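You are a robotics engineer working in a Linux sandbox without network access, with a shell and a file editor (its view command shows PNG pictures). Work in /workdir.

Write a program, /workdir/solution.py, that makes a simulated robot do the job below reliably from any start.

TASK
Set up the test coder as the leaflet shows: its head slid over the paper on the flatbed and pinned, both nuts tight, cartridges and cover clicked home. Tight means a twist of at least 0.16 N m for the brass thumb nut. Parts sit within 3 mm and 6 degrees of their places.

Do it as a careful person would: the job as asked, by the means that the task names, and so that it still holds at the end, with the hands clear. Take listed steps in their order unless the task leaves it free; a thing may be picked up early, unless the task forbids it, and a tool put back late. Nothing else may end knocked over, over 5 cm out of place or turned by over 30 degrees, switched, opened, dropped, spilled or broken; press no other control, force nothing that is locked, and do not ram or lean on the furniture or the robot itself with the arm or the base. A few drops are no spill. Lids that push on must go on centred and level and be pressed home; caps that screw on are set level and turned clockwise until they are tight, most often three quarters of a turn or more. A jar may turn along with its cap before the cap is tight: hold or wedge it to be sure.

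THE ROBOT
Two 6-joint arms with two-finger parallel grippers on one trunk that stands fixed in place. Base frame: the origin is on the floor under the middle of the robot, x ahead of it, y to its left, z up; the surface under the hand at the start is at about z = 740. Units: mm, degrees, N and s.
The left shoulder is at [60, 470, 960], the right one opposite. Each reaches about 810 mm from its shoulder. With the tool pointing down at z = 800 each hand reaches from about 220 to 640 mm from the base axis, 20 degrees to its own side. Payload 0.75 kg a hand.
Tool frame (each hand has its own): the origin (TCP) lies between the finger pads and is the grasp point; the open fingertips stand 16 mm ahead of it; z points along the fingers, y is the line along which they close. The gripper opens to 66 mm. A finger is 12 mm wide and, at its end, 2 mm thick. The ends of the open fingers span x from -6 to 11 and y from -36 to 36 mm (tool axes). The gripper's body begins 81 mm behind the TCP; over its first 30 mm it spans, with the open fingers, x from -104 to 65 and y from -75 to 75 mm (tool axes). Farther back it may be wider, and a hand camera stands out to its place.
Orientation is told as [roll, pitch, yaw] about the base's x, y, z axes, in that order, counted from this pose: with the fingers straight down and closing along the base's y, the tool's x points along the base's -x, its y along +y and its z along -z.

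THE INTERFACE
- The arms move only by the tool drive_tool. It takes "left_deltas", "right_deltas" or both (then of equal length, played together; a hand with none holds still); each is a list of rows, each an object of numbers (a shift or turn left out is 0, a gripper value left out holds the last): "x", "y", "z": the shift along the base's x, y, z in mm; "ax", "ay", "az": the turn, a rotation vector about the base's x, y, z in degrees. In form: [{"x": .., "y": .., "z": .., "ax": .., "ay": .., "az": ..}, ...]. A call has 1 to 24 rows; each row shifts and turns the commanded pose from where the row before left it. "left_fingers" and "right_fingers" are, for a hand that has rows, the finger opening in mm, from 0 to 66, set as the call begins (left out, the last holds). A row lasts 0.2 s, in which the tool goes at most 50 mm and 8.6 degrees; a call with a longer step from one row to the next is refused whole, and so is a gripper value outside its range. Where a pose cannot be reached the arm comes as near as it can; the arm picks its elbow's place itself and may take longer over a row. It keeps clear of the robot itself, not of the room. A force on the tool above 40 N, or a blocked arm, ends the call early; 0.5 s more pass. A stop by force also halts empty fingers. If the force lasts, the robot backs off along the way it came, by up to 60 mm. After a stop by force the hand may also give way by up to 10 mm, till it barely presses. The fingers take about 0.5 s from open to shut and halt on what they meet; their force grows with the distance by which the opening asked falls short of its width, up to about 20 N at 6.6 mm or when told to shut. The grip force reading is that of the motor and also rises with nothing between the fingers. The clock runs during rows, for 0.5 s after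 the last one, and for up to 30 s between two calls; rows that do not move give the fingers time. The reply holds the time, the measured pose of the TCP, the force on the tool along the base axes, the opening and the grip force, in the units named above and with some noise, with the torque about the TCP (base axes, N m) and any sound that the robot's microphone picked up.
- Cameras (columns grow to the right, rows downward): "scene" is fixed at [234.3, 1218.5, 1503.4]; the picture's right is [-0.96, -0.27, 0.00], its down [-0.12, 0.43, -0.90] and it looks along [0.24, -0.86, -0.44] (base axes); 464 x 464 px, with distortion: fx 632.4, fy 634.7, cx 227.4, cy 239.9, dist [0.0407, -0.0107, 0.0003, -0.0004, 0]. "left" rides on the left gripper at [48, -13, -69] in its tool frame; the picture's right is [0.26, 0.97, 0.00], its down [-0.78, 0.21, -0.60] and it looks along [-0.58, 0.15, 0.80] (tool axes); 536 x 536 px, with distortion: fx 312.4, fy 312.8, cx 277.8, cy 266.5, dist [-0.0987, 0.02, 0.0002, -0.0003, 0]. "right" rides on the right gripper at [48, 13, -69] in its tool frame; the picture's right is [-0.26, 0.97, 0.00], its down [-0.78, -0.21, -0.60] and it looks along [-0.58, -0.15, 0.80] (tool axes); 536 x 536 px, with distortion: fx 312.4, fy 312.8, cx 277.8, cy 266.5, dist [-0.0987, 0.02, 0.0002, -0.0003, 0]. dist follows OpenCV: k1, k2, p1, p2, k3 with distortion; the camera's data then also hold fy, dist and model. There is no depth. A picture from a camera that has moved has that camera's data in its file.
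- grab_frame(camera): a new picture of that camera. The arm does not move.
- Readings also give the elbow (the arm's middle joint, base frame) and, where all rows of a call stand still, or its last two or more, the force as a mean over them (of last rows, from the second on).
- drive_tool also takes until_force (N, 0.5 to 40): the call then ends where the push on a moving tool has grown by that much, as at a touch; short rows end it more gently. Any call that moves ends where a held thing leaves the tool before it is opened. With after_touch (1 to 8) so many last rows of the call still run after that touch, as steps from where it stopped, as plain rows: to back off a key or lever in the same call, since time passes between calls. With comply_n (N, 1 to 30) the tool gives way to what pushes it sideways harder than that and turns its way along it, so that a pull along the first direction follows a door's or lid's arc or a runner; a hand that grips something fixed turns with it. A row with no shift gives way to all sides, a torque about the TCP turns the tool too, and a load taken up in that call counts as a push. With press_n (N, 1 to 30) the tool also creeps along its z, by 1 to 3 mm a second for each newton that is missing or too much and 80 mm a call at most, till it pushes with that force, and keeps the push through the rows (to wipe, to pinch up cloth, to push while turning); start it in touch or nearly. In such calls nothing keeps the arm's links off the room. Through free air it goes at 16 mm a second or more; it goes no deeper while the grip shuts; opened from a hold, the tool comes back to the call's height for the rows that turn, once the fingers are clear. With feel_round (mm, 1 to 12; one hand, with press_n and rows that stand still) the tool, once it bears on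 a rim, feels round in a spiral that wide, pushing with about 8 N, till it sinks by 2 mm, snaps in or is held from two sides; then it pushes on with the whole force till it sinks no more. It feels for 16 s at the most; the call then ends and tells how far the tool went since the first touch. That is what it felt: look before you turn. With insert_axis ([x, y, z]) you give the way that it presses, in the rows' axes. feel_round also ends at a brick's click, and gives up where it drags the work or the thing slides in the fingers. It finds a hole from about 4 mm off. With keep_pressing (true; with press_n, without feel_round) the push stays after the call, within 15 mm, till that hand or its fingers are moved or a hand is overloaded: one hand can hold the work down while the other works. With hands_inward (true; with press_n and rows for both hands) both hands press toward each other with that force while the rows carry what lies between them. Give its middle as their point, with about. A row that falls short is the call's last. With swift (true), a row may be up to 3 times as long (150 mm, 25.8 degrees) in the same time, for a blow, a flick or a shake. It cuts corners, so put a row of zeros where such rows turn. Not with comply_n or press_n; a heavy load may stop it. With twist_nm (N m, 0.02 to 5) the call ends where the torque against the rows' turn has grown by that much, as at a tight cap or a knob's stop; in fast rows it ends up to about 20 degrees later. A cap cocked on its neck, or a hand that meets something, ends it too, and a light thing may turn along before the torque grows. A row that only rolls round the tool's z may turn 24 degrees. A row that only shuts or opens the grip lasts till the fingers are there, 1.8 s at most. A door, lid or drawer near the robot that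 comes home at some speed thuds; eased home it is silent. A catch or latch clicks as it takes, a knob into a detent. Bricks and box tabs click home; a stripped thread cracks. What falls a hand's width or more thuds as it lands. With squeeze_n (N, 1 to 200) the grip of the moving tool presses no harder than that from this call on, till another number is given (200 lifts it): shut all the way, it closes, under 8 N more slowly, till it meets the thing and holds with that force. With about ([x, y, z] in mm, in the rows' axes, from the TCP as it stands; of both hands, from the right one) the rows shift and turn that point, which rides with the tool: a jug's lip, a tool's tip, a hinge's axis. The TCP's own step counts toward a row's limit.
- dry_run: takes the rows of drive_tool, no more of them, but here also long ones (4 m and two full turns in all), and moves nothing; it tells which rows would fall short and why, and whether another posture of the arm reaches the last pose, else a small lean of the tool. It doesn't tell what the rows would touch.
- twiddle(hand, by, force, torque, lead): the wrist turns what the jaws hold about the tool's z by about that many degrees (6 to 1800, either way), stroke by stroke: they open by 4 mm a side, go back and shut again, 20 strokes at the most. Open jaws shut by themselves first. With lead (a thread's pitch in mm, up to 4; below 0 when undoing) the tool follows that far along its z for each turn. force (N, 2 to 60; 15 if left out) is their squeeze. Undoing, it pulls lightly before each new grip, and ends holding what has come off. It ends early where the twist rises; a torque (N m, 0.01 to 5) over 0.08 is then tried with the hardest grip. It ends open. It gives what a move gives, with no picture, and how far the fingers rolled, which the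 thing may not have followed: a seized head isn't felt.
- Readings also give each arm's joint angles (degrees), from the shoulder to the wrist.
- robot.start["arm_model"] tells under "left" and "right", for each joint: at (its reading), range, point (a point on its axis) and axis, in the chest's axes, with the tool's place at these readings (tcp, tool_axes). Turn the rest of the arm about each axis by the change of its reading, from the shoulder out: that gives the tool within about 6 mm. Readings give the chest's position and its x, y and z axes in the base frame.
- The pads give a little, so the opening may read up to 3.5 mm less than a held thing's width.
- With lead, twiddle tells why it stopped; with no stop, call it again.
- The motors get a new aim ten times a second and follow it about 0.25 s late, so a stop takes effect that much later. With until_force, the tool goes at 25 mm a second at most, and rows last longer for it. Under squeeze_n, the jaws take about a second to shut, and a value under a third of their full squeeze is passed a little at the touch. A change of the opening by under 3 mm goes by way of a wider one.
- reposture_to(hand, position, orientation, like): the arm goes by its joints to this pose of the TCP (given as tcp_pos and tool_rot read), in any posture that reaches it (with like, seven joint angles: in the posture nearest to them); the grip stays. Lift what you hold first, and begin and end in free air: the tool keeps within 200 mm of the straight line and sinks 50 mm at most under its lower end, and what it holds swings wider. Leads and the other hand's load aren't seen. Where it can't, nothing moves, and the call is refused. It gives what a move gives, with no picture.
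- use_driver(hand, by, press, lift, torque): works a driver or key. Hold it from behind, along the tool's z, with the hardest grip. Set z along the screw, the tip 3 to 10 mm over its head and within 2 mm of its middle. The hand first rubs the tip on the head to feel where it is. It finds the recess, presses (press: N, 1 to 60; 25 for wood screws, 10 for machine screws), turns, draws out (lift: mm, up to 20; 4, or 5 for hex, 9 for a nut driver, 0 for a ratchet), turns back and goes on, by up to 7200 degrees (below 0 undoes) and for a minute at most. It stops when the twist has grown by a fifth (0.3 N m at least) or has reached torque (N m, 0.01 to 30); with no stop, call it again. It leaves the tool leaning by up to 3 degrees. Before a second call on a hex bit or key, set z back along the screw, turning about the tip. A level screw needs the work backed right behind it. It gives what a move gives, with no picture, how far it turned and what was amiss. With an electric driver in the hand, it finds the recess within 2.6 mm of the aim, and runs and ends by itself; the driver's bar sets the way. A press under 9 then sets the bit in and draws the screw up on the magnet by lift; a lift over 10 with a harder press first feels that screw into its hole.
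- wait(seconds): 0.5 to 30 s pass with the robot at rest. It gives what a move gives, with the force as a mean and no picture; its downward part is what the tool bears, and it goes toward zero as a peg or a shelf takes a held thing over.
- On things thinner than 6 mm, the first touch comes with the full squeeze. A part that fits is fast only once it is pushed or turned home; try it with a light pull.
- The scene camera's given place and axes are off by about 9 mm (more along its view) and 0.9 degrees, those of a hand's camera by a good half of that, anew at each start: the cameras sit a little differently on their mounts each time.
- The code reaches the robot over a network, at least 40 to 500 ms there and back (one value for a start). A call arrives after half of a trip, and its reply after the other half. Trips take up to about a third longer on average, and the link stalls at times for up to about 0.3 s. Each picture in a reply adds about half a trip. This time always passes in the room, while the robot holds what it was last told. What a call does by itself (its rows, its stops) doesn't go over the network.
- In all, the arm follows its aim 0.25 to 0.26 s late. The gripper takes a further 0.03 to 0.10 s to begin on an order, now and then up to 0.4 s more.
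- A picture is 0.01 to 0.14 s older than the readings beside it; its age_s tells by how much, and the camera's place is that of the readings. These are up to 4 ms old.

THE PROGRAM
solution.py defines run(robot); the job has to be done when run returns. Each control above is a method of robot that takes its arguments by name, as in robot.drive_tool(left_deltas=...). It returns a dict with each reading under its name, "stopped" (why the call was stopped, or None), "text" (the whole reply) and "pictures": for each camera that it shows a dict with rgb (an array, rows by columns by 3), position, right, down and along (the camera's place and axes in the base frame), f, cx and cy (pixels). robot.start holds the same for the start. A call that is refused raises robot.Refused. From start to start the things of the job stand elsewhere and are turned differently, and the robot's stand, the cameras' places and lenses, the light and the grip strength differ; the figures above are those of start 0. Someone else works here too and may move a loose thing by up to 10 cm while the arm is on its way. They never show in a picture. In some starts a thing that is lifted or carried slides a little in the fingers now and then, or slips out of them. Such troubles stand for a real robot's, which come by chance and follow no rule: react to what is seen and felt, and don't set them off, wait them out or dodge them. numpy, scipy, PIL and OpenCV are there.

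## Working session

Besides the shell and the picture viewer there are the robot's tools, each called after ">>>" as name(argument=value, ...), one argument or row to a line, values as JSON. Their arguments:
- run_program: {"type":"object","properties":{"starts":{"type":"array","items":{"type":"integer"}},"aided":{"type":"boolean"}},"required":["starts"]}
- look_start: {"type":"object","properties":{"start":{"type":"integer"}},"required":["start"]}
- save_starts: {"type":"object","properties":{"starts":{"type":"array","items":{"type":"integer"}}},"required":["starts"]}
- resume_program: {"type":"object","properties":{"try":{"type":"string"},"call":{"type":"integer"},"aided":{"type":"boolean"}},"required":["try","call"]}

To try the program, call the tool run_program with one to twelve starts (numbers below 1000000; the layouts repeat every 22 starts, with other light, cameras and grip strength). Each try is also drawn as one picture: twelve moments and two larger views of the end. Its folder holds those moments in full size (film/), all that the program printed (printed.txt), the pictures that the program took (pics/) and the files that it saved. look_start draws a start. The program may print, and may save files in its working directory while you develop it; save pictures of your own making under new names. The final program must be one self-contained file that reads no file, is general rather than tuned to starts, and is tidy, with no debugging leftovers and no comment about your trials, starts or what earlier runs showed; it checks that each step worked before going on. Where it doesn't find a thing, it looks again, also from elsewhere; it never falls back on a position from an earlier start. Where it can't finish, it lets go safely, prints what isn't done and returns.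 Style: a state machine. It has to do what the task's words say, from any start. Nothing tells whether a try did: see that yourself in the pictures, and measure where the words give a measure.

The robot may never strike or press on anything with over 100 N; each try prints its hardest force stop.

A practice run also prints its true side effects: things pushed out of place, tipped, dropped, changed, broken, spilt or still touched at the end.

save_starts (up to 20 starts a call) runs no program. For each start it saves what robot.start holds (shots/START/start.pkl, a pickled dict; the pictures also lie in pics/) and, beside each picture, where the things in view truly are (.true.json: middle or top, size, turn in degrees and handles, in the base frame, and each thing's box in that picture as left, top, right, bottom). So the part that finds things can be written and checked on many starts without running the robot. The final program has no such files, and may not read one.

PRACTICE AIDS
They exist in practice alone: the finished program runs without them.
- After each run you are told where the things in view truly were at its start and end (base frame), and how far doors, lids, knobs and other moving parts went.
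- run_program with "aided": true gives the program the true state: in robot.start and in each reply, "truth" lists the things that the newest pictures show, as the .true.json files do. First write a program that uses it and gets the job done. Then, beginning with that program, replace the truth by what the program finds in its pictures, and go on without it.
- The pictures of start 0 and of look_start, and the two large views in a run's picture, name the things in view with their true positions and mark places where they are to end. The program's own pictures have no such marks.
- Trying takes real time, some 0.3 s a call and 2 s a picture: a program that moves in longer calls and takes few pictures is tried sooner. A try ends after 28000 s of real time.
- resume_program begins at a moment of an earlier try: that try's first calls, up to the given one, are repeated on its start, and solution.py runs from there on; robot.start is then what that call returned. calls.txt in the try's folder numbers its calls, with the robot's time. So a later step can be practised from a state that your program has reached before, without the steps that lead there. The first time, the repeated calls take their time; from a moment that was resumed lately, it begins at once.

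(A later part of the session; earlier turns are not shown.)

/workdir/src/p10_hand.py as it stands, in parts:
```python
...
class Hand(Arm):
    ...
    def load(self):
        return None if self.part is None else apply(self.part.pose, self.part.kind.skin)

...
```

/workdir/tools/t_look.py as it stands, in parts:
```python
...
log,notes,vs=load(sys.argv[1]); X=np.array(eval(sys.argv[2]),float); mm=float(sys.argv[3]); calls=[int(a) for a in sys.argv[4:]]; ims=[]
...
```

```bash
cd /workdir; cat tools/t_look.py; cat dev/data.py; cat src/p7_parts.py
```

```text
# crops round a point (coder frame) or the target, in the views at these calls
import sys; sys.path.insert(0,'/workdir/dev')
from data import *
log,notes,vs=load(sys.argv[1]); X=np.array(eval(sys.argv[2]),float); mm=float(sys.argv[3]); calls=[int(a) for a in sys.argv[4:]]; ims=[]
for v in vs:
    if v['call'] in calls:
        w=mkview(log,v); im=crop(w,X,mm,330); cv2.putText(im,str(v['call']),(3,14),0,.5,(255,255,0)); ims.append(im)
sheet(ims,4,'/workdir/view/a.png')
import os; os.environ['OPENBLAS_NUM_THREADS']='1'
import sys,glob,pickle,re,time; sys.path[:0]=['/workdir/src','/workdir/dev','/workdir/tools']
for f in sorted(glob.glob('/workdir/src/p*.py'),key=lambda f:int(re.search(r'/p(\d+)_',f).group(1)))[-1:]: exec('from %s import *'%os.path.basename(f)[:-3])
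from sheet import sheet
np.set_printoptions(precision=1,suppress=True,linewidth=200)
def rundir(r): return r if r.startswith('/') else '/workdir/runs/'+r
def load(run):
    d=rundir(run); log,notes,vs=pickle.load(open(d+'/log.pkl','rb')); views=[]
    files={c:sorted(glob.glob(f'{d}/pics/*_{c}.png'),key=lambda f:int(os.path.basename(f).split('_')[0])) for c in('left','right')}
    for name,k,r,t in log:
        for c,p in r.get('pictures',{}).items():
            if c in files: p['file']=files[c].pop(0) if files[c] else None
    return log,notes,vs
def mkview(log,v):
    p=dict(log[v['call']][2]['pictures'][v['hand']]); p['rgb']=cv2.imread(p['file'])[:,:,::-1]
    w=View(p); w.__dict__.update({k:x for k,x in v.items()}); w.blind=grow(w.seen_from(v['mount']).outline_mask(finger_solids(v['opening'])),4); return w
def truths(log):
    T=[]
    for name,k,r,t in log:
        for x in r.get('truth') or []:
            if not any(u['name']==x['name'] and np.linalg.norm(np.subtract(u['centre'],x['centre']))<3 for u in T): T.append(x)
    return T
def survey(run):
    log,notes,vs=load(run); views=[]; lf=None
    for hand,base,mount,cams,leaf in notes:
        lf=leaf
        for v,c in zip([v for v in vs if v['hand']==hand],cams): views.append(mkview(log,{**v,'pose':c,'mount':mount}))
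    T=truths(log); H=[t for t in T if t['name']=='coder head'][0]['centre']; M=np.array([H[0]-74,H[1]-147,740.])
    sc=Scene(); sc.leaflet=lf
    return views,sc,[{**t,'p':np.array(t['centre'])-M} for t in T if t['name'] not in('coder head','leaflet')],M
def show(im): return (255*(im/255.)**.75).astype(np.uint8)
def crop(view,X,mm=45,size=150,shape=None,others=(),col=(0,255,0)):
    c=view.project(np.asarray(X,float)); r=mm*view.focal[0]/((X-view.eye)@view.pose[:3,2]); s=size/(2*r)
    A=np.array([[-s,0,size/2+s*c[0]],[0,-s,size/2+s*c[1]]]); im=cv2.warpAffine(show(view.rgb),A,(size,size),flags=cv2.INTER_CUBIC)
    if shape is not None:
        t=Trace(view,shape,others)
        if len(t.index):
            g,tr=t.search(2)
            for p,a,b in zip(t.pixels@A[:,:2].T+A[:,2],g,tr): cv2.circle(im,tuple(np.round(p*16).astype(int)),12,col if b>0 and abs(a)<1.2 else (255,0,255),-1,cv2.LINE_AA,4)
    return im
SURVEYS=sorted(glob.glob('/workdir/runs/01[01]_*'))
NAMES={'paper guide':GUIDE,'hold-down roller':ROLLER,'lock pin':PIN,'photo eye':EYE,'brass thumb nut':NUT,'print cartridge':BLUE,'head cover':COVER}
def from_truth(t,views=None):
    k=NAMES.get(t['name']); c=t['p']
    if k is None: return None
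    if k is ROLLER: return Part(k,ROLLER_IN_RACK)
    if k is BLUE and views:
        X=c+(0,0,30); cols=[v.sample(v.tones,v.project(X[None])[None])[0,0] for v in views if v.shows(v.project(X))]
        if cols:
            r,g,b=np.log(np.median(cols,0)); k=RED if r-g>.25 else BLUE if b-r>.25 else BLACK
    return Part(k,on_table(c[0],c[1],t['yaw']+(-90 if k in(PIN,COVER) else 90))@k.stances[0])
def tone(views,sc,M):
    cells=grid(np.arange(280,700,15),np.arange(-560,560,15),[741])-M; sol=sc.coder().solids+sc.solids()
    for h in('left','right'):
        S=[v.sample(v.tones,seen_points(v,cells,sol)[1][None])[0] for v in views if v.hand==h and len(seen_points(v,cells,sol)[0])]
        for v in views:
            if v.hand==h: v.table_tone=np.log(np.median(np.vstack(S),0))
from p6_sight import *  # local
# ---------------------------------------------------------------------------------------------
# The loose parts. A part's frame has its origin under its middle and z up, as it ends.
# ---------------------------------------------------------------------------------------------

KEYS = {"green": (-0.65, 0.75, -0.1), "yellow": (0.45, 0.35, -0.8), "orange": (0.75, -0.05, -0.7),
        "red": (0.8, -0.4, -0.4), "blue": (-0.6, -0.2, 0.8), "dark": (0, 0, 0)}


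class Grasp:
    """A tool pose in a part's frame, with the part's width between the fingers."""

    def __init__(self, T, width, cost=0.0, is_rough=False):
        self.pose, self.width, self.cost, self.is_rough = T, width, cost, is_rough


def grasps_round(point, axis, width, cost=0.0, pinch=PINCH):
    """The grasps that pinch at the point along the axis, from every side."""
    grasps = []
    for lean, y in itertools.product(np.arange(-180, 180, 7.5), (axis, -axis)):
        z = turn(lean * axis) @ (EY if axis is EZ else -EZ)
        R = np.c_[np.cross(y, z), y, z]
        grasps.append(Grasp(pose(point - R @ pinch, R), width, cost))
    return grasps


class Kind:
    """What is known of a sort of part.

    `grips` lists places to pinch it: the point, the closing axis, the width there and a cost;
    a thin place only serves for a rough grasp.
    `twins` are the turns about its axis that leave it the same, `stances` the ways it can rest,
    and `double` is a turn after which it only looks much the same.
    """

    def __init__(self, name, colour, shape, grips, twins, stances, double=None):
        self.name, self.colour, self.shape, self.double = name, colour, shape, double
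        self.grips = [(*grip, 0.0)[:4] for grip in grips]
        self.grasps = [grasp for grip in grips if grip[2] > 10 for grasp in grasps_round(*grip)]
        self.twins = np.array(twins)
        self.is_round = len(twins) > 2
        self.level_grip = 0.14 if self.is_round else 0.7
        self.points = np.vstack(shape.corners)
        self.middle = (self.points.min(0) + self.points.max(0)) / 2
        self.height = self.points[:, 2].max()
        self.radius = np.linalg.norm(self.points - self.middle, axis=1).max()
        self.insides = [c.mean(0) + 0.7 * ((c[:, None] + c).reshape(-1, 3)[::1 + len(c) // 4] / 2 - c.mean(0))
                        for c in shape.corners[:2]]
        self.skin = shape.edges[::max(1, len(shape.edges) // 60), Shape.PLACE]
        self.stances = [self.resting(turn(stance)) for stance in stances]

    def resting(self, R):
        middle = R @ self.middle
        return pose((-middle[0], -middle[1], -(self.points @ R.T)[:, 2].min()), R)


ROUND = [spin(a) for a in range(0, 360, 15)]
EITHER_WAY = [spin(0), spin(180)]


def guide_kind():
    s = Shape(2.0).box(-27.9, 27.9, -10.9, 10.9, 0, 16, key=KEYS["green"])
    s.hole(-16, 0, 3.4, 16).hole(16, 0, 3.4, 16)
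    grips = [((0, 0, 9.5), EY, 22), ((0, 0, 12.5), EY, 22, 1.5), ((0, 0, 9.5), EX, 56, 1.5), ((0, 0, 8), EZ, 16, 1)]
    grips += [((x, 0, 11), EY, 22, 2.5) for x in (-18, 18)]
    return Kind("paper guide", "green", s, grips, EITHER_WAY, [(0, 0, 0), (90, 0, 0)])


def nut_kind():
    s = Shape(1.5).cylinder(0, 0, 12.8, 6, 17.3).hole(0, 0, 3.1, 17.3).cylinder(0, 0, 7, 0, 6, weight=0.3, head=0)
    grips = [((0, 0, z), EY, 26, cost, PINCH * EZ) for z, cost in ((12, 0), (14, 1.5))]
    return Kind("thumb nut", "yellow", s, grips, ROUND, [(0, 0, 0), (180, 0, 0), (90, 0, 0)])


def roller_kind():
    axle = shifted(ALONG_Y, (0, 0, 11))
    s = Shape(2.0).cylinder(0, 0, 11, -49, 49, frame=axle)
    s.cylinder(0, 0, 4, 49, 60.5, frame=axle, foot=0).cylinder(0, 0, 4, -60.5, -49, frame=axle, head=0)
    return Kind("roller", "dark", s, [((0, 0, 10), EX, 22)], EITHER_WAY, [(0, 0, 0)])


def pin_kind():
    s = Shape(1.5).cylinder(0, 0, 9.9, 28, 48, key=KEYS["orange"], head=0.6).cylinder(0, 0, 4, 5, 28, foot=0.5, head=0)
    s.cylinder(0, 0, 2.3, 0, 5, weight=0.5, head=0).cylinder(0, 0, 8, 48, 50, key=KEYS["orange"], weight=0.6, foot=0)
    grips = [((0, 0, 38.5), EY, 20), ((0, 0, 44), EY, 20, 2), ((0, 0, 16), EY, 8, 3), ((0, 0, 9), EY, 8, 4)]
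    end_for_end = pose((0, 0, 77)) @ spin(180, EX)
    return Kind("lock pin", "orange", s, grips, ROUND, [(0, 90, 0), (180, 0, 0)], end_for_end)


def eye_kind():
    s = Shape(1.5).cylinder(0, 0, 11.9, 24, 47, key=KEYS["yellow"]).cylinder(0, 0, 9, 0, 24, head=0, foot=0.3)
    s.cylinder(0, 0, 5, 47, 49, weight=0.5, foot=0.5)
    return Kind("photo eye", "yellow", s, [((0, 0, 36), EY, 24), ((0, 0, 41), EY, 24, 1)], ROUND, [(0, 0, 0), (0, 90, 0), (180, 0, 0)])


def cartridge_kind(name, colour):
    s = Shape(2.0).box(-19.8, 19.8, -9.9, 9.9, 0, 60, key=KEYS[colour])
    for side in EITHER_WAY:
        s.patch(rectangle(-16.2, 16.2, 16.7, 44.9), 9.9, BRIGHT, frame=side @ ALONG_Y)
    grips = [((0, 0, z), axis, width, cost) for z, cost in ((46, 0), (54, 1.5)) for axis, width in ((EX, 40), (EY, 20))]
    grips += [((x, 0, 53), EY, 20, 3) for x in (-12, 12)]
    return Kind(name + " cartridge", colour, s, grips, EITHER_WAY, [(0, 0, 0), (90, 0, 0), (0, 90, 0), (180, 0, 0)])


def cover_kind():
    profile = [(-24.4, 0), (24.4, 0), (24.4, 50.2), (-5.7, 50.2), (-24.4, 33.5)]
    s = Shape(2.0).prism(profile, -38.4, 38.4, frame=ALONG_Y)
    s.patch(rectangle(-34.4, 34.4, 21.5, 27.2), 24.4, BRIGHT, 1.5, frame=FACING_ROBOT)
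    grips = [((0, 0, 22), EX, 49), ((0, 0, 28), EX, 49, 0.7)] + [((0, y, 27), EX, 49, 3) for y in (-24, 24)]
    return Kind("cover", "dark", s, grips, [spin(0)],
                [(0, 0, 0), (0, 90, 0), (0, -90, 0), (90, 0, 0), (-90, 0, 0), (180, 0, 0)], spin(180))


GUIDE, NUT, ROLLER, PIN, EYE, COVER = guide_kind(), nut_kind(), roller_kind(), pin_kind(), eye_kind(), cover_kind()
BLACK, BLUE, RED = cartridge_kind("black", "dark"), cartridge_kind("blue", "blue"), cartridge_kind("red", "red")
STOCK = {GUIDE: 2, NUT: 2, ROLLER: 1, PIN: 1, BLACK: 1, BLUE: 1, RED: 1, COVER: 1, EYE: 1}


class Part:
    """A part that has been found. While a hand holds it, `pose` is in that hand's tool frame."""

    def __init__(self, kind, T):
        self.kind, self.pose = kind, T
        self.holder = None
        self.seat = None
        self.is_lodged = False
        self.needs_turning = kind is NUT

    @property
    def shape(self):
        return self.kind.shape.at(self.pose)

    @property
    def middle(self):
        return apply(self.pose, self.kind.middle)


class Seat:
    """Where a part of some kind is to end, and how far above that it first meets the coder."""

    def __init__(self, kind, place, lead, side=""):
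        self.kind, self.pose, self.lead = kind, pose(place), lead
        self.name = side + kind.name
        self.is_on_head = place[0] > 0
        self.clicks = kind in (BLACK, BLUE, RED, COVER)


SIDES = ((STUD_Y, "left "), (-STUD_Y, "right "))
SEATS = (*(Seat(GUIDE, ((STUD_X + DOWEL_X) / 2, y, BED), STUD_TOP - BED, side) for y, side in SIDES),
         *(Seat(NUT, (STUD_X, y, BED + 16), STUD_TOP - BED - 16, side) for y, side in SIDES),
         Seat(ROLLER, (FORK_X, 0, BED), FORK_END_TOP - BED - 7),
         Seat(PIN, (RAIL_X, 0, CARRIAGE_TOP - 28), 28),
         *(Seat(kind, (HOLDER_X, y, BAY_FLOOR), HOLDER_TOP - BAY_FLOOR)
           for kind, y in ((BLACK, BAY_PITCH), (BLUE, 0), (RED, -BAY_PITCH))),
         Seat(COVER, (HOLDER_X, 0, HOLDER_TOP), BAY_FLOOR + 60 - HOLDER_TOP),
         Seat(EYE, (HOLDER_X, RING_Y, RING_TOP - 22), 22))
ROLLER_IN_RACK = pose((61.5, RACK_Y, 9))
```

```bash
cd /workdir; cat src/p9_find.py
```

```text
from p8_plan import *  # local
# ---------------------------------------------------------------------------------------------
# Finding loose parts: colour tells where to look, and the edges tell what lies there.
# ---------------------------------------------------------------------------------------------

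# For each colour, as seen against the table's: the hue, how far it may stray, the least strength.
HUES = {"green": (158, 32, 0.2), "red": (-5, 22, 0.3), "orange": (47, 18, 0.28), "yellow": (86, 24, 0.22),
        "blue": (243, 25, 0.36)}
CELL = 5.0
RESTING = (8, 8, 0.5, 0.4, 0.4, 15)


def ramp(x):
    return np.clip(x + 0.5, 0, 1)


def colour_match(view, pixels, colour):
    """How much the pixels look like this colour, from 0 to 1."""
    tones = np.log(view.sample(view.tones, pixels[None])[0]) - view.table_tone
    a, b = tones[:, 0] - tones[:, 1], tones[:, 1] - tones[:, 2]
    if colour == "dark":
        unlike_table = np.maximum(ramp((-0.05 - b) / 0.05), ramp((-0.6 - tones.mean(1)) / 0.2))
        return unlike_table * ramp((0.33 - np.hypot(a, b)) / 0.1)
    if colour == "table":
        return ramp((0.06 - np.hypot(a, b)) / 0.03) * ramp((tones.mean(1) + 0.5) / 0.1)
    hue, stray, least = HUES[colour]
    off = np.abs((np.arctan2(b, a) / RAD - hue + 180) % 360 - 180)
    return ramp((np.hypot(a, b) - least) / 0.12) * ramp((stray - off) / 8)


def seen_points(view, X, solids):
    """The indices and pixels of those points that the view shows."""
    pixels = view.project(X)
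    index = np.flatnonzero(view.shows(pixels))
    index = index[~hidden(view.eye, X[index], solids)]
    return index, pixels[index]


def table_tone(views, X, solids):
    """The colour that the views mostly show at the points X."""
    pixels = [(view, seen_points(view, X, solids)[1]) for view in views]
    return np.log(np.median(np.vstack([view.sample(view.tones, p[None])[0] for view, p in pixels if len(p)]), 0))


def colour_maps(views, colours, solids, X):
    """For each colour how much of it the views show at the points X, and how well they are seen."""
    count, sums = np.zeros(len(X)), np.zeros((len(colours), len(X)))
    for view in views:
        index, pixels = seen_points(view, X, solids)
        if len(index):
            weight = (300 / np.linalg.norm(X[index] - view.eye, axis=1)) ** 2
            count[index] += weight
            sums[:, index] += [weight * colour_match(view, pixels, colour) for colour in colours]
    return sums / np.maximum(count, 1e-6), count


def table_extent(views, scene, area):
    """The spans in x and y of the table's top, within the area."""
    xs, ys = (np.arange(low, high, CELL) for low, high in area)
    (bare,), _ = colour_maps(views, ["table"], scene.coder().solids + scene.solids(), grid(xs, ys, [1]))
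    bare = cv2.morphologyEx((bare > 0.5).astype(np.uint8).reshape(len(xs), -1), cv2.MORPH_OPEN, np.ones((5, 5)))
    _, labels, stats, _ = cv2.connectedComponentsWithStats(bare)
    large = np.flatnonzero(stats[1:, cv2.CC_STAT_AREA] > 0.3 * stats[1:, cv2.CC_STAT_AREA].max(initial=1)) + 1
    rows, columns = np.nonzero(np.isin(labels, large))
    return np.array([np.percentile(xs[rows], (0.2, 99.8)), np.percentile(ys[columns], (0.2, 99.8))]) if len(rows) else area


def colour_spots(views, colours, solids, area):
    """For each colour, the places in the area where most views show a spot of it, best first."""
    xs, ys = (np.arange(low, high, CELL) for low, high in area)
    cells = grid(xs, ys, [0])
    on_coder = grow(((ground(cells) > 0) | on_rack(cells)).reshape(len(xs), -1), 1)
    spots = {colour: [] for colour in colours}
    for height, wanted in ((9, colours), (34, [colour for colour in colours if colour in ("yellow", "red", "blue")])):
        X = cells + np.outer(ground(cells) + height, EZ)
        maps, count = colour_maps(views if wanted else [], wanted, solids, X)
        for colour, amount in zip(wanted, maps):
            seen = (count > 0).reshape(on_coder.shape) * (~on_coder if colour == "dark" else 1.0) * 1.0
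            size = (8 if colour == "dark" else 6) / CELL
            inner, outer = (cv2.GaussianBlur(amount.reshape(seen.shape) ** 2 * seen, (0, 0), s)
                            / (cv2.GaussianBlur(seen, (0, 0), s) + 0.1) for s in (size, 3 * size))
            peaks = (inner - 0.7 * outer) * seen
            tops = np.flatnonzero((peaks == cv2.dilate(peaks, np.ones((7, 7)))) & (peaks > 0.03))
            spots[colour] += [(peaks.flat[k], X[k]) for k in tops]
    for colour, found in spots.items():
        spots[colour] = []
        for _, X in sorted(found, key=lambda spot: -spot[0]):
            if all(np.linalg.norm((X - other)[:2]) > 11 for other in spots[colour]):
                spots[colour].append(X)
    return spots


def views_of(views, place, solids, most=4):
    """The nearest views that show this place."""
    X = place + np.array([(0, 0, 0), (12, 0, 4), (-12, 0, 4), (0, 12, 4), (0, -12, 4)])
    merits = [len(seen_points(view, X, solids)[0]) ** 2 / np.linalg.norm(view.eye - place) for view in views]
    return [views[k] for k in np.argsort(merits)[::-1][:most] if merits[k] > 0]


def in_the_way(views, place, radius, solids):
    """Those of the solids that may hide something round the place from one of the views."""
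    if not solids:
        return []
    X = np.vstack([np.linspace(place, view.eye, int(np.linalg.norm(place - view.eye) / 15) + 2) for view in views])
    planes, starts = stacked(solids)
    gaps = np.maximum.reduceat(planes[:, :3] @ X.T + planes[:, 3:], starts).min(1)
    return [solid for solid, gap in zip(solids, gaps) if gap < radius + 8]


def cover_of(views, points, colour, solids):
    """How much of these points has the colour, in each view that shows enough of them."""
    seen = [(view, seen_points(view, points, solids)[1]) for view in views]
    return [np.minimum(1, 1.3 * colour_match(view, pixels, colour)).mean()
            for view, pixels in seen if len(pixels) > 0.4 * len(points)]


def likeness(views, kind, fit, solids):
    """How much the views look as if the fitted part were there, from 0 to 1."""
    coloured = max(cover_of(views, apply(fit.pose, kind.insides[0]), kind.colour, solids), default=0)
    bare = np.mean([np.mean(cover_of(views, apply(fit.pose, points), "table", solids) or 0) for points in kind.insides])
    return fit.share * min(1, 0.5 + coloured / 0.6) * (1 - 0.5 * bare) * fit.expected / (fit.expected + 3)


def fit_resting(views, kind, T, solids, reaches=(6, 4, 3, 2)):
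    fit = fit_shape(views, kind.shape, T, RESTING, reaches, pose(apply(T, kind.middle)), solids)
    fit.likeness = likeness(views, kind, fit, solids)
    return fit


def right_way_round(views, kind, fit, solids):
    """The fit, or that of the part's double if the views bear that out better."""
    def merit(each):
        skin = apply(each.pose, kind.skin)
        return each.evidence - 3 * ((clearance(skin, solids) < -3) | (skin[:, 2] < ground(skin) - 3)).sum()

    if kind.double is None:
        return fit
    return max(fit, fit_resting(views, kind, fit.pose @ kind.double, solids), key=merit)


def fit_seated(views, seat, place, solids):
    """The fit of a part that is in its seat or stuck on its way in, and how much too high it stands."""
    kind, frame = seat.kind, pose(apply(place, seat.kind.middle))
    fits = [fit_shape(views, kind.shape, raised(place, h), (0.7, 0.7, 3, 2, 2, 1), (5, 3, 2), raised(frame, h), solids)
            for h in np.arange(0, seat.lead + 4, 4)]
    fit = likeliest(fits)
    fit = fit if fit.evidence > fits[0].evidence + 0.1 * fits[0].expected else fits[0]
    return fit, (apply(fit.pose, kind.points) - apply(place, kind.points))[:, 2].max()


def fit_at_spot(views, kind, stance, spot, solids):
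    """The best fit of a part in this stance whose body lies about the spot."""
    view, body = views[0], apply(stance, kind.insides[0].mean(0))
    centre = view.on_level(view.project(spot), ground(spot) + body[2])[0] if len(views) == 1 else spot
    scale = np.linalg.norm(centre - view.eye) / view.focal[0]
    reach = 0.5 * kind.radius + 2
    moves = grid(*[np.arange(-reach, reach, 1.8 * scale)] * 2, [0], [0], [0], [0])
    upright = abs(stance[2, 2]) > 0.9
    span = 1 if kind.is_round and upright else 180 if kind in (GUIDE, NUT, ROLLER) or len(kind.twins) == 2 and upright else 360
    guesses = []
    for heading in np.arange(0, span, 12):
        T = on_table(centre[0], centre[1], heading, ground(spot)) @ shifted(stance, -body * (1, 1, 0))
        trace = Trace(view, kind.shape.at(T), solids)
        if (trace.weight > 0.2).sum() > 8:
            for move, merit in zip(*best_moves(trace, np.eye(4), moves, 1 if span > 1 else 3, int(1.5 * reach / scale), 1.3)):
                guesses.append((merit / np.sqrt(trace.weight.sum()), heading, shifted(T, move[:3])))
    guesses.sort(key=lambda guess: -guess[0])
    unlike = [guess for guess in guesses if abs((guess[1] - guesses[0][1] + 180) % 360 - 180) > span / 3]
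    fits = [fit_resting(views, kind, T, solids) for _, _, T in guesses[:2 if unlike else 3] + unlike[:2]]
    return right_way_round(views, kind, max(fits, key=lambda fit: fit.likeness), solids) if fits else None


def find_parts(views, scene, area, witnesses=1, least=0.62):
    """Adds to the scene those of the missing parts that so many of the views show within the area."""
    def is_missing(kind):
        return sum(part.kind is kind for part in scene.parts) < STOCK[kind]

    def is_taken(place):
        return clearance(place[None], scene.solids())[0] < 3

    def accept(fit, kind):
        if is_missing(kind) and not is_taken(apply(fit.pose, kind.middle)):
            scene.parts.append(Part(kind, fit.pose))
            scene.parts[-1].fit = fit  # dev

    coder = scene.coder().solids
    colours = [colour for colour in KEYS if any(kind.colour == colour and is_missing(kind) for kind in STOCK)]
    for colour, spots in colour_spots(views, colours, coder + scene.solids(), area).items():
        doubtful = []
        for stances in (slice(0, 1), slice(1, None)):
            for spot in spots[:10 if stances.start == 0 else 4]:
                kinds = [kind for kind in STOCK if kind.colour == colour and is_missing(kind)]
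                near = views_of(views, spot, coder + scene.solids()) if kinds and not is_taken(spot) else []
                if len(near) >= witnesses:
                    solids = in_the_way(near, spot, 70, coder + scene.solids())
                    fits = [(fit_at_spot(near, kind, stance, spot, solids), kind)
                            for kind in kinds for stance in kind.stances[stances]]
                    fit, kind = max(fits, key=lambda each: each[0].likeness if each[0] else 0, default=(None, None))
                    if fit and fit.likeness > 0.76:
                        accept(fit, kind)
                    elif fit and fit.likeness > least:
                        doubtful.append((fit, kind))
        for fit, kind in sorted(doubtful, key=lambda each: -each[0].likeness):
            accept(fit, kind)


def find_lodged(views, scene, seat):
    """Adds to the scene a missing part that has fallen into its seat, or part of the way in."""
    if not scene.loose(seat.kind) and scene.part_in(seat) is None:
        fit, _ = fit_seated(views, seat, scene.place_of(seat), scene.coder().solids + scene.solids())
        if fit.share > 0.62 and fit.expected > 30:
            scene.parts.append(Part(seat.kind, fit.pose))
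            scene.parts[-1].is_lodged = True
```

```bash
cd /workdir; cat src/p10_hand.py
```

```text
from p9_find import *  # local
# ---------------------------------------------------------------------------------------------
# A hand: an arm that looks with its camera and finds its way round things.
# ---------------------------------------------------------------------------------------------

PARKED = np.array([0, -15, 100, 0, 95, 0.0])
TRAVEL_ROOM, TRAVEL_HEIGHT = 20.0, 90.0
SLIDING, PIVOTING = (0.8, 0.3, 0.8, 0.15, 0.15, 0.15), (2.0, 0.3, 2.0, 0.3, 3.0, 0.3)
ASKEW = (2.5, 1.0, 2.5, 4, 4, 4)


class Trouble(Exception):
    """A step did not work out; the state machine decides what to do about it."""


class Hand(Arm):
    def __init__(self, robot, name, scene):
        super().__init__(robot, name)
        self.scene = scene
        self.other = None
        self.part, self.grip, self.held_share = None, None, 0.0
        self.is_parked = False
        self.table_tone = np.zeros(3)
        self.last_view = None

    @property
    def is_calibrated(self):
        return len(self.calibration.sightings) >= 4

    def view_of(self, picture):
        view = View(picture)
        self.q = solve(view.told @ inverse(MOUNTS[self.name]), self.side)
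        view.q, view.opening, view.table_tone = self.q, self.opening, self.table_tone
        self.mask_fingers(view)
        view.pose = self.tool @ self.calibration.mount
        self.last_view = view
        return view

    def mask_fingers(self, view):
        view.blind = grow(view.seen_from(self.calibration.mount).outline_mask(finger_solids(view.opening)), 4)

    def snap(self):
        return self.view_of(self.robot.grab_frame(camera=self.name)["pictures"][self.name])

    def find_own_mount(self, views):
        mount, share = find_mount(views, MOUNTS[self.name])
        if share > 0.4:
            self.calibration.place(mount=mount)
            for view in views:
                self.mask_fingers(view)

    def find_coder(self, view):
        """Finds the coder with no earlier knowledge of its place."""
        view.pose = view.told
        fits = [fit_coder(view, self.scene.coder(), guess, search=True) for guess in flatbed_guesses(view)]
        fit = max(fits, key=lambda each: each.share * min(each.expected, 200))
        if fit.share < 0.55 or fit.expected < 150:
            return False
        view.pose = inverse(fit.pose) @ view.told
        level = spin(turn_of(inverse(fit.pose))[2])
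        self.calibration.place(shifted(level, (view.eye - apply(level, view.told[:3, 3])) * (1, 1, 0) - TABLE_HEIGHT * EZ))
        self.calibration.learn(self.q, view.pose, 4 * fit.covariance)
        return True

    def screens(self, but=None):
        """The solids, other than the coder, that may hide something from this hand's camera."""
        return self.scene.solids(but) + ([] if self.part is None else self.part.shape.at(self.tool).solids)

    def orient(self, view, free=True, with_head=True):
        """Corrects the view's pose, and the hand's, by the coder's edges in it."""
        coder = self.scene.coder() if with_head else self.scene.frame
        others = self.screens() + ([] if with_head else self.scene.placed_head().solids)
        fit = fit_coder(view, coder, np.eye(4), others, search=not self.is_calibrated)
        if fit.share < 0.5 and fit.expected > 100 and self.is_calibrated:
            fit = fit_coder(view, coder, np.eye(4), others, search=True)
        view.share, view.expected = fit.share, fit.expected  # dev
        if fit.share < 0.5 or fit.share * fit.expected < 40:
            say('   orient failed %.2f %.0f' % (fit.share, fit.expected))  # dev
            return False
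        measured, doubt = inverse(fit.pose) @ view.pose, 4 * fit.covariance
        before = self.tool  # dev
        if free:
            self.calibration.learn(self.q, measured, doubt)
        tool = self.calibration.tool(self.q)
        predicted, noise = tool @ self.calibration.mount, Calibration.READING_NOISE * (1 if free else 25)
        view.pose = displaced(predicted, noise @ np.linalg.solve(noise + doubt, difference(measured, predicted)))
        self.trim = difference(view.pose @ inverse(self.calibration.mount), tool)
        say('   orient %.2f %.0f' % (fit.share, fit.expected), difference(self.tool, before))  # dev
        return True

    def fit_held(self, view):
        """Corrects where the held part lies, if it has moved. It can slide between the pads, or pivot."""
        part, pinch, views = self.part, pose(PINCH), [view.seen_from(self.calibration.mount)]
        slip = to_vector(inverse(pinch) @ part.pose @ self.grip.pose @ pinch) * (1, 0, 1, 0, 1, 0)

        def fitted(x, z, pivot, spread):
            guess = pinch @ from_vector(slip + (x, 0, z, 0, pivot, 0)) @ inverse(self.grip.pose @ pinch)
            return fit_shape(views, part.kind.shape, guess, spread, (8, 5, 3, 2), pinch)

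        best = fitted(0, 0, 0, SLIDING)
        view.held_fit = best.pose  # dev
        has_moved = self.held_share > 0 and (np.linalg.norm(apply(best.pose, part.kind.middle) - part.middle) > 1.2
                                             or best.share < self.held_share - 0.15)
        if has_moved or best.share < 0.45:
            slid = likeliest(fitted(x, z, 0, SLIDING) for x in (-4, 0, 4) for z in (-4, 0, 4, 8))
            best = slid if slid.evidence > best.evidence + 0.05 * best.expected + 1 else best
            pivoted = likeliest(fitted(0, z, pivot, PIVOTING) for pivot in (0, 7, -7, 15, -15, 28, -28) for z in (0, 5))
            if (pivoted.evidence > best.evidence + 0.1 * best.expected + 1
                    and np.linalg.norm(difference(pivoted.pose, best.pose)[3:]) > 3.5):
                best = pivoted
        elif self.held_share > 0:
            return
        view.held_fit = best.pose  # dev
        say('   held', 'MOVED' * bool(has_moved), '%.2f %.0f' % (best.share, best.expected), to_vector(inverse(pinch) @ view.held_fit @ self.grip.pose @ pinch), 'foot', view.held_fit[:3, 3] - part.pose[:3, 3])  # dev
        if best.share > 0.45:
            part.pose, self.held_share = best.pose, best.share

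    def fit_held_askew(self, view):
        """Finds how far a roughly taken part has turned toward lying flat on the pads."""
        part, pinch, views = self.part, pose(PINCH), [view.seen_from(self.calibration.mount)]
        taken = inverse(self.grip.pose)
        axis = max((sign * taken[:3, :3] @ T[:3, :3] @ axis for T in part.kind.twins for _, axis, _, _ in part.kind.grips
                    for sign in (1, -1)), key=lambda each: each[1])
        guesses = [pinch @ spin(pivot, EY) @ pose(R=turn(share * turn_of(turn_onto(axis, EY)))) @ inverse(pinch) @ taken
                   for share in (0.6, 0, 1) for pivot in (0, 9, -9)]
        best = likeliest(fit_shape(views, part.kind.shape, guess, ASKEW, (12, 8, 5, 3, 2), pinch) for guess in guesses + [part.pose])
        part.pose = best.pose if best.share > 0.5 else guesses[0]
        view.held_fit = part.pose  # dev
        say('   askew %.2f %.0f' % (best.share, best.expected), to_vector(inverse(pinch) @ best.pose @ self.grip.pose @ pinch), 'flat would be', turn_of(turn_onto(axis, EY)))  # dev

    def look(self, free=True, with_head=True):
        view = self.snap()
        if self.part is not None and free:
            (self.fit_held_askew if self.grip.is_rough else self.fit_held)(view)
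        if self.calibration.sightings:
            self.orient(view, free, with_head)
        else:
            self.find_coder(view)
        return view

    def sees(self, view, part):
        """Tells whether the view shows a part about where it should be, and corrects its pose."""
        solids = in_the_way([view], part.middle, part.kind.radius, self.scene.coder().solids + self.screens(part))
        fit = fit_resting([view], part.kind, part.pose, solids, (10, 6, 4, 3, 2))
        fit = fit if part.is_lodged else right_way_round([view], part.kind, fit, solids)
        say('   sees', part.kind.name, '%.2f %.2f %.0f' % (fit.likeness, fit.share, fit.expected), difference(fit.pose, part.pose))  # dev
        view.target = (part.kind.name, fit.pose)  # dev
        if fit.likeness > 0.5:
            part.pose = fit.pose
        return fit.likeness > 0.5

    def load(self):
        return None if self.part is None else apply(self.part.pose, self.part.kind.skin)

    def route(self, goal, opening):
        """The postures to swing through on a free way to the goal, or None."""
        obstacles, load = self.scene.obstacles(), self.load()
        ends = np.array([self.q, goal])
        end_rooms = np.minimum(obstacles.room(self, ends, opening, load), TRAVEL_ROOM)
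        end_places = self.calibration.tool(ends)[:, :3, 3]
        height = TRAVEL_HEIGHT + (0 if self.part is None else self.part.kind.radius)

        def is_free(a, b, widening):
            q = np.linspace(a, b, int(np.abs((b - a) * (1, 1, 1, 0.5, 0.5, 0.3)).max() / 2) + 2)
            places = self.calibration.tool(q)[:, :3, 3]
            off = np.linalg.norm(places[:, None] - end_places, axis=2)
            if (places[:, 2] < np.minimum(end_places[:, 2] - 10 + 3 * widening * off, height).min(1)).any():
                return False
            return (obstacles.room(self, q, opening, load) > np.minimum(end_rooms - 3 + widening * off, TRAVEL_ROOM).min(1)).all()

        def stops(q, widening):
            lifted = [q - (0, lift, 0, 0, 0, 0) for lift in (5, 12, 24)]
            lifted += list(self.calibration.joints(np.array([raised(self.calibration.tool(q), up) for up in (30, 65, 110)])))
            drawn_in = [q + (0, -lift, bend, 0, 0, 0) for lift, bend in ((14, 16), (30, 32))] + [np.r_[q[0], PARKED[1:]]]
            return [q] + [p for p in lifted + drawn_in if np.isfinite(p).all() and p[4] < JOINT_HIGH[4] and is_free(q, p, widening)]

        def length(way):
            steps = np.abs(np.diff(way, axis=0))
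            return steps.max(1).sum() + 0.1 * steps.sum()

        for widening in (0.15, 0.05):
            for way in sorted(([self.q, a, b, goal] for a, b in itertools.product(stops(self.q, widening), stops(goal, widening))),
                              key=length):
                if is_free(way[1], way[2], widening):
                    return [b for a, b in zip(way, way[1:]) if np.abs(b - a).max() > 1e-6]
        return None

    def travel(self, goal, opening=None):
        """Goes to a posture round whatever is in the way, with the other hand parked."""
        if not np.isfinite(goal).all():
            raise Trouble("out of the " + self.name + " hand's reach")
        self.other.park()
        self.is_parked = False
        self.trim = np.zeros(6)
        way = self.route(goal, max(self.opening, opening or 0)) if self.scene.is_found else [goal]
        if way is None:
            raise Trouble("no free way for the " + self.name + " hand")
        if way and not self.swing(way, 1.0 if self.part is None else 0.7, opening):
            raise Trouble("the " + self.name + " hand was stopped on its way")

    def park(self):
        if not self.is_parked:
            was, self.other.is_parked = self.other.is_parked, True
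            try:
                self.travel(PARKED)
            finally:
                self.other.is_parked = was
            self.is_parked = True

    def withdraw(self, distance=HOVER):
        """Goes up or back, whichever leaves more room."""
        ways = unit([EZ - back * self.tool[:3, 2] for back in (0, 0.4, 1, 2.5, 20)])
        tools = np.array([[shifted(self.tool, share * distance * way) for share in (0.25, 0.5, 0.75, 1)] for way in ways])
        q = self.joints_of(tools)
        reached = np.isfinite(q).all(2)
        room = np.full(reached.shape, -5.0)
        if reached.any():
            room[reached] = self.scene.obstacles().room(self, q[reached], self.opening, self.load())
        self.leave(distance * ways[np.argmax(np.minimum(room, 4).sum(1) - 0.2 * np.arange(len(ways)))])

    def leave(self, way):
        self.glide(shifted(self.tool, way), 10.0, free=False, rest=0)

    def joints_of(self, tools):
        return np.array([self.joints(T) for T in tools.reshape(-1, 4, 4)]).reshape(tools.shape[:-2] + (6,))

    def outlooks(self, height):
        """Postures from which the camera looks down on this hand's part of the table."""
        placings = grid((280, 380, 480), np.arange(-100, 600, 130), np.arange(-90, 91, 45), (0, 22))
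        q = solve(np.array([pose((x, -self.side * y, TABLE_HEIGHT + height), turn(heading * EZ) @ turn(tilt * EY) @ FINGERS_DOWN)
                            for x, y, heading, tilt in placings]), self.side)
        q = q[within_range(q)]
        q = q[strain(q) < 1]
        return q[self.scene.obstacles().room(self, q, OPEN) > TRAVEL_ROOM] if self.scene.is_found else q

    def sights(self, postures, points):
        """How well each of the points would show from each posture, from 0 to 1."""
        solids = self.scene.coder().solids + self.scene.solids()
        merits = np.zeros((len(postures), len(points)))
        for merit, camera in zip(merits, self.calibration.tool(postures) @ self.calibration.mount):
            view = self.last_view.seen_from(camera)
            index = np.flatnonzero(view.shows(view.project(points), 25))
            index = index[~hidden(view.eye, points[index], solids)]
            merit[index] = np.minimum(1, 420 / np.linalg.norm(points[index] - view.eye, axis=1)) ** 3
        return merits

    def look_round(self, points, need, height=300):
        """Yields views from ever new postures, each showing most of what still needs to be seen."""
        postures = self.outlooks(height)
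        marks = self.scene.coder().edges[::25, Shape.PLACE] + 3 * EZ
        merits = self.sights(postures, np.vstack([points, marks]))
        merits, anchors = merits[:, :len(points)], 0.15 + np.minimum(merits[:, len(points):].mean(1) / 0.35, 1)
        fresh = np.ones(len(postures))
        while fresh.any():
            gains = fresh * np.minimum(merits, need).sum(1) / (1 + np.abs(postures - self.q).max(1) / 200)
            k = np.argmax(gains * (1 if self.is_calibrated else anchors ** 2))
            if gains[k] < 0.004 * len(points) and self.is_calibrated:
                return
            fresh[k] = 0
            self.travel(postures[k], OPEN)
            view = self.look()
            need[:] = np.maximum(0, need - self.sights(self.q[None], points)[0])
            yield view
```

```bash
cd /workdir; timeout 200 python3 tools/t_look.py 020_start17 "(-52,-39,34)" 70 $(python3 - <<'E'
import pickle
_,_,vs=pickle.load(open('/workdir/runs/020_start17/log.pkl','rb'))
print(*[v['call'] for v in vs if 520<=v['call']<=553][:12])
E
); sed -n 340,365p runs/020_start17/say.txt | cut -c1-170
```

```text
[517] STATE rest cpu 107
[517] REST cost 1.5 [-33.3  -5.6  22.9   0.    0.    0. ] lean 0
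[518]     REPLY ['heard: thud', 'stopped in row 22 (right hand): the held thing left the tool; the commanded pose is now the measured one']
[518] TROUBLE the photo eye is not where it was
[518] STATE recover cpu 110
[520] STATE choose cpu 110
[520] STATE search cpu 110
[522]    orient 0.85 751 [ 0.1  0.3  0.1  0.  -0.   0. ]
[524]    orient 0.85 738 [ 0.2  0.2  0.1  0.  -0.  -0. ]
[526]    orient 0.81 628 [ 0.3 -0.  -0.   0.  -0.  -0. ]
[528]    orient 0.76 329 [ 0.2  0.1  0.1  0.  -0.   0. ]
[530]    orient 0.83 640 [ 0.2 -0.   0.   0.  -0.  -0. ]
[532]    orient 0.79 552 [ 0.1 -0.1 -0.  -0.  -0.   0. ]
[535]    orient 0.75 710 [ 0.   0.1 -0.1  0.   0.   0. ]
[537]    orient 0.76 613 [-0.1  0.   0.   0.   0.  -0. ]
[540]    orient 0.87 376 [ 0.  -0.2  0.1 -0.  -0.   0. ]
[540] found [('photo eye', array([-55. , -30.2,  35. ]), np.float64(-3.870289256933029e-05))]
[540] STATE choose cpu 129
[540] STATE fetch cpu 129
[540] FETCH photo eye right cost 17.9 1.9 rough width 24.0 lean 1 [-55.  -30.2  35. ] [  5.3  -0.    1.4 -14.    0.4  42.5   0.   -0.1]
[543]    orient 0.91 461 [-0.1 -0.2  0.1 -0.   0.  -0. ]
[543]    sees photo eye 0.65 0.68 113 [ 0.8  0.2 -0.   0.   0.  -0.2]
[546]   pick miss3 [1.2 0.4 0.9]  [0.3 1.  1.5]
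[547]   shut 44.2 of 24.0
[549] TROUBLE the photo eye did not come between the fingers
[549] STATE recover cpu 160
```

View /workdir/view/a.png

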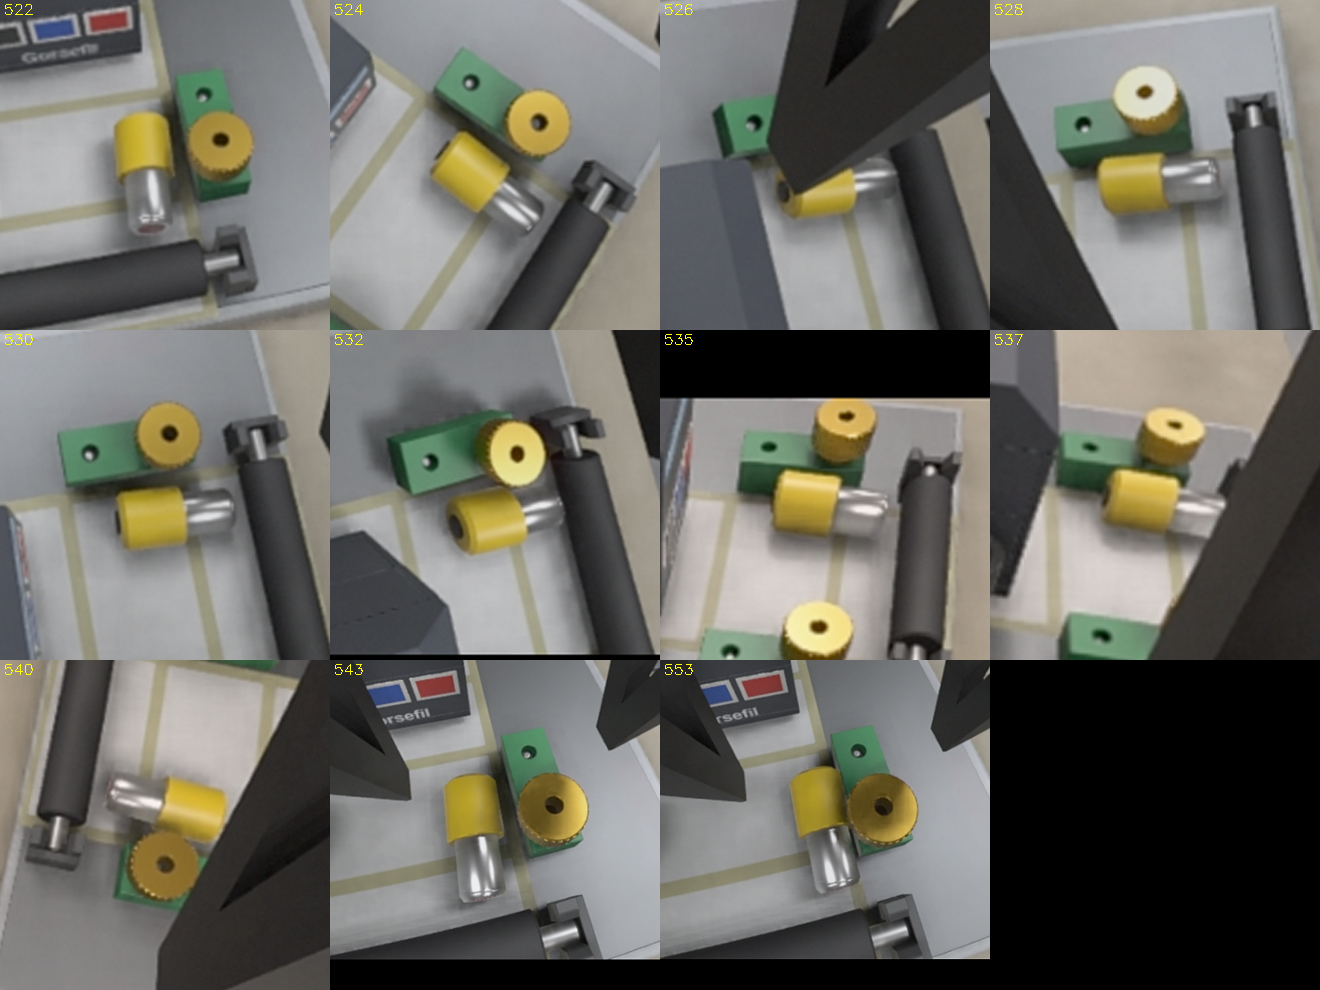

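```bash
cd /workdir; sed -n '/FETCH black/,$p' runs/020_start4/say.txt | grep -v -E "STATE|orient" | head -24 | cut -c1-200; echo; echo == 13;  sed -n '/FETCH cover/,$p' runs/020_start13/say.txt | grep -v -E "STATE|orient" | head -36 | cut -c1-200; echo; grep -H "left the tool" runs/01[4-9]*/say.txt | grep -v STROKE | cut -c1-120 | head -20; ls runs | cut -c1-3 | uniq -c | tail -9 | tr '\n' ' '
```

```text
[371] FETCH black cartridge left cost 34.8 24.8 rough width 20.0 lean 39 [192.1 119.3  30. ] [-4.  27.8 29.  -6.7  3.7 43.3  0.3  0.4]
[376]    sees black cartridge 0.69 0.77 159 [ 0.  -0.6 -0.1 -0.2  0.   0.3]
[380]   pick miss3 [12.3  7.1 19. ] tight [ 6.8 -2.3 13.9]
[381]   pick miss4 [12.   7.4 18.7] [-1.7  4.1 12.7]
[382]   shut 0.3 of 20.0
[384] TROUBLE the black cartridge did not come between the fingers
[386] FETCH black cartridge left cost 33.4 23.4 rough width 20.0 lean 39 [192.1 118.8  29.9] [-4.5 28.  28.8 -6.8  4.  35.2 -0.1 -0. ]
[388]    sees black cartridge 0.76 0.85 123 [-0.1  0.3  0.  -0.1  0.  -0.5]
[392]   pick miss3 [10.9  1.1 21.2] tight [ 2.4 -1.2 16.4]
[393]   pick miss4 [10.3  0.8 20.3] [ 5.3 -2.5 14.4]
[394]   shut 0.0 of 20.0
[396] TROUBLE the black cartridge did not come between the fingers
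[398] FETCH black cartridge left cost 38.7 28.7 rough width 20.0 lean 43 [192.  119.2  29.9] [-6.1 20.8 38.1 -1.2  3.1 31.8  0.1  0.1]
[400]    sees black cartridge 0.72 0.85 144 [ 0.2 -0.2  0.  -0.1 -0.   0.2]
[404]   pick miss3 [ 8.6 -1.2 23.9] tight [ 6.  -3.4  6.5]
[405]   pick miss4 [ 8.8 -1.6 23.3] [0.4 1.5 7.1]
[406]   shut 0.1 of 20.0
[408]     REPLY ['stopped in row 4 (left hand): the force on the tool passed its limit at 40 N (the readings are from after the stop); the commanded pose is now the measured one']
[408] TROUBLE the black cartridge did not come between the fingers
[410] FETCH black cartridge left cost 30.1 20.1 rough width 20.0 lean 38 [192.1 119.1  29.9] [ -5.   26.6  28.8 -10.4   3.8  31.7  -0.1   0.5]
[412]    sees black cartridge 0.76 0.86 166 [-0.3 -0.5 -0.1 -0.2  0.  -0.2]
[416]   pick miss3 [ 9.8  3.4 16.3] tight [-10.8   8.    9.6]
[417]   pick miss4 [ 9.2  3.9 15.6] [ 6.4 -2.4 11.1]
[418]   shut 0.0 of 20.0

== 13
[558] FETCH cover left cost 6.5 3.1 staged width 49 lean 15 [149.2 340.3  24.9] 
[561]    sees cover 0.91 0.93 154 [ 0.5  0.  -0.   0.   0.2 -0.2]
[564]   pick miss3 [0.9 0.3 4. ]  [-1.3  1.4  3.8]
[565]   pick miss4 [ 5.1 -2.6 14.1] [-24.3   9.2   5. ]
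[566]   shut 40.0 of 49
[568] TROUBLE the cover did not come between the fingers
[570] FETCH cover left cost 7.6 4.2 staged width 49 lean 15 [149.9 340.3  24.9] 
[573]    sees cover 0.94 0.95 188 [ 4.  -2.6  0.1  0.3 -0.1 -0.9]
[573] FETCH cover left cost 10.5 0.5 rough width 49.0 lean 10 [153.9 337.5  25. ] [ 0.8  6.1 -8.1 -0.4  0.  37.  -0.   0. ]
[575]    sees cover 0.95 0.96 184 [ 0.5  0.   0.2  0.2 -0.1 -0. ]
[580]   pick miss3 [-9.6 14.9 36.4]  [16.7 -6.6 -1.6]
[581]   pick miss4 [-11.7  23.2  98.6] [-3.9  1.4  4.9]
[582]   shut 0.0 of 49.0
[583] TROUBLE the cover did not come between the fingers
[584] FETCH cover left cost 10.5 0.5 rough width 49.0 lean 8 [154.3 337.4  25.2] [ 0.9 -6.1  4.7  0.3  0.  44.   0.   0.2]
[587]    sees cover 0.81 0.81 336 [-3.8  2.4 -0.1 -0.  -0.1  0.6]
[591]   pick miss3 [ 5.3 -7.9 21. ]  [-0.6 -0.7 11.7]
[592]   pick miss4 [ 4.9 -7.6 20.9] [-3.3  0.4 11.4]
[593]   shut 62.0 of 49.0
[595] TROUBLE the cover did not come between the fingers
[597] FETCH cover left cost 10.4 0.4 rough width 49.0 lean 8 [150.5 339.8  25.1] [ 1.5 -5.2  6.   0.6  0.3 41.6  0.1  0.2]
[599]    sees cover 0.35 0.38 155 [ 2.2  4.3 -0.  -0.   0.  -1.3]
[599] TROUBLE the cover is not where it was
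[605] found [('cover', array([139.8, 347.8,  25.2]), np.float64(0.9999999132260177))]
[605] FETCH cover left cost 5.1 1.8 staged width 49 lean 8 [139.8 347.8  25.2] 
[607]    sees cover 0.88 0.89 187 [-0.4  1.   0.2  0.1  0.1 -0. ]
[610]   pick miss3 [-0.3 -0.5  0.7]  [ 7.6 -4.5 -4.6]
[611]   shut 48.6 of 49
[612]    held  0.81 177 [-0.8 -0.1  1.1  0.   0.  -0. ] foot [-0.3 -0.1  0.2]
[614] REST cost 0.4 [ -61.3  150.9   22.9   -0.    -0.  -120. ] lean 8
[619]   set down [ 0.1 -0.7 -0.1]
[621] FETCH cover right cost 0.3 0.1 direct width 49 lean 0 [-61.2 150.2  48. ] 
[624]    sees cover 0.96 0.97 167 [-0.3  0.1 -0.6 -0.  -0.1  0. ]
[627]   pick miss3 [-0.9  0.6  2.3]  [-1.2 -1.8  2.3]
[628]   pick miss4 [-1.1 -1.6 -2.1] [2.7 2.3 2.3]
[629]   shut 48.2 of 49

runs/019_start17/say.txt:[85]     REPLY ['stopped in row 11 (right hand): the held thing left the tool; the commanded po
      4 013       1 014       2 015       3 016       3 017       2 018       6 019      12 020       1 021 
```

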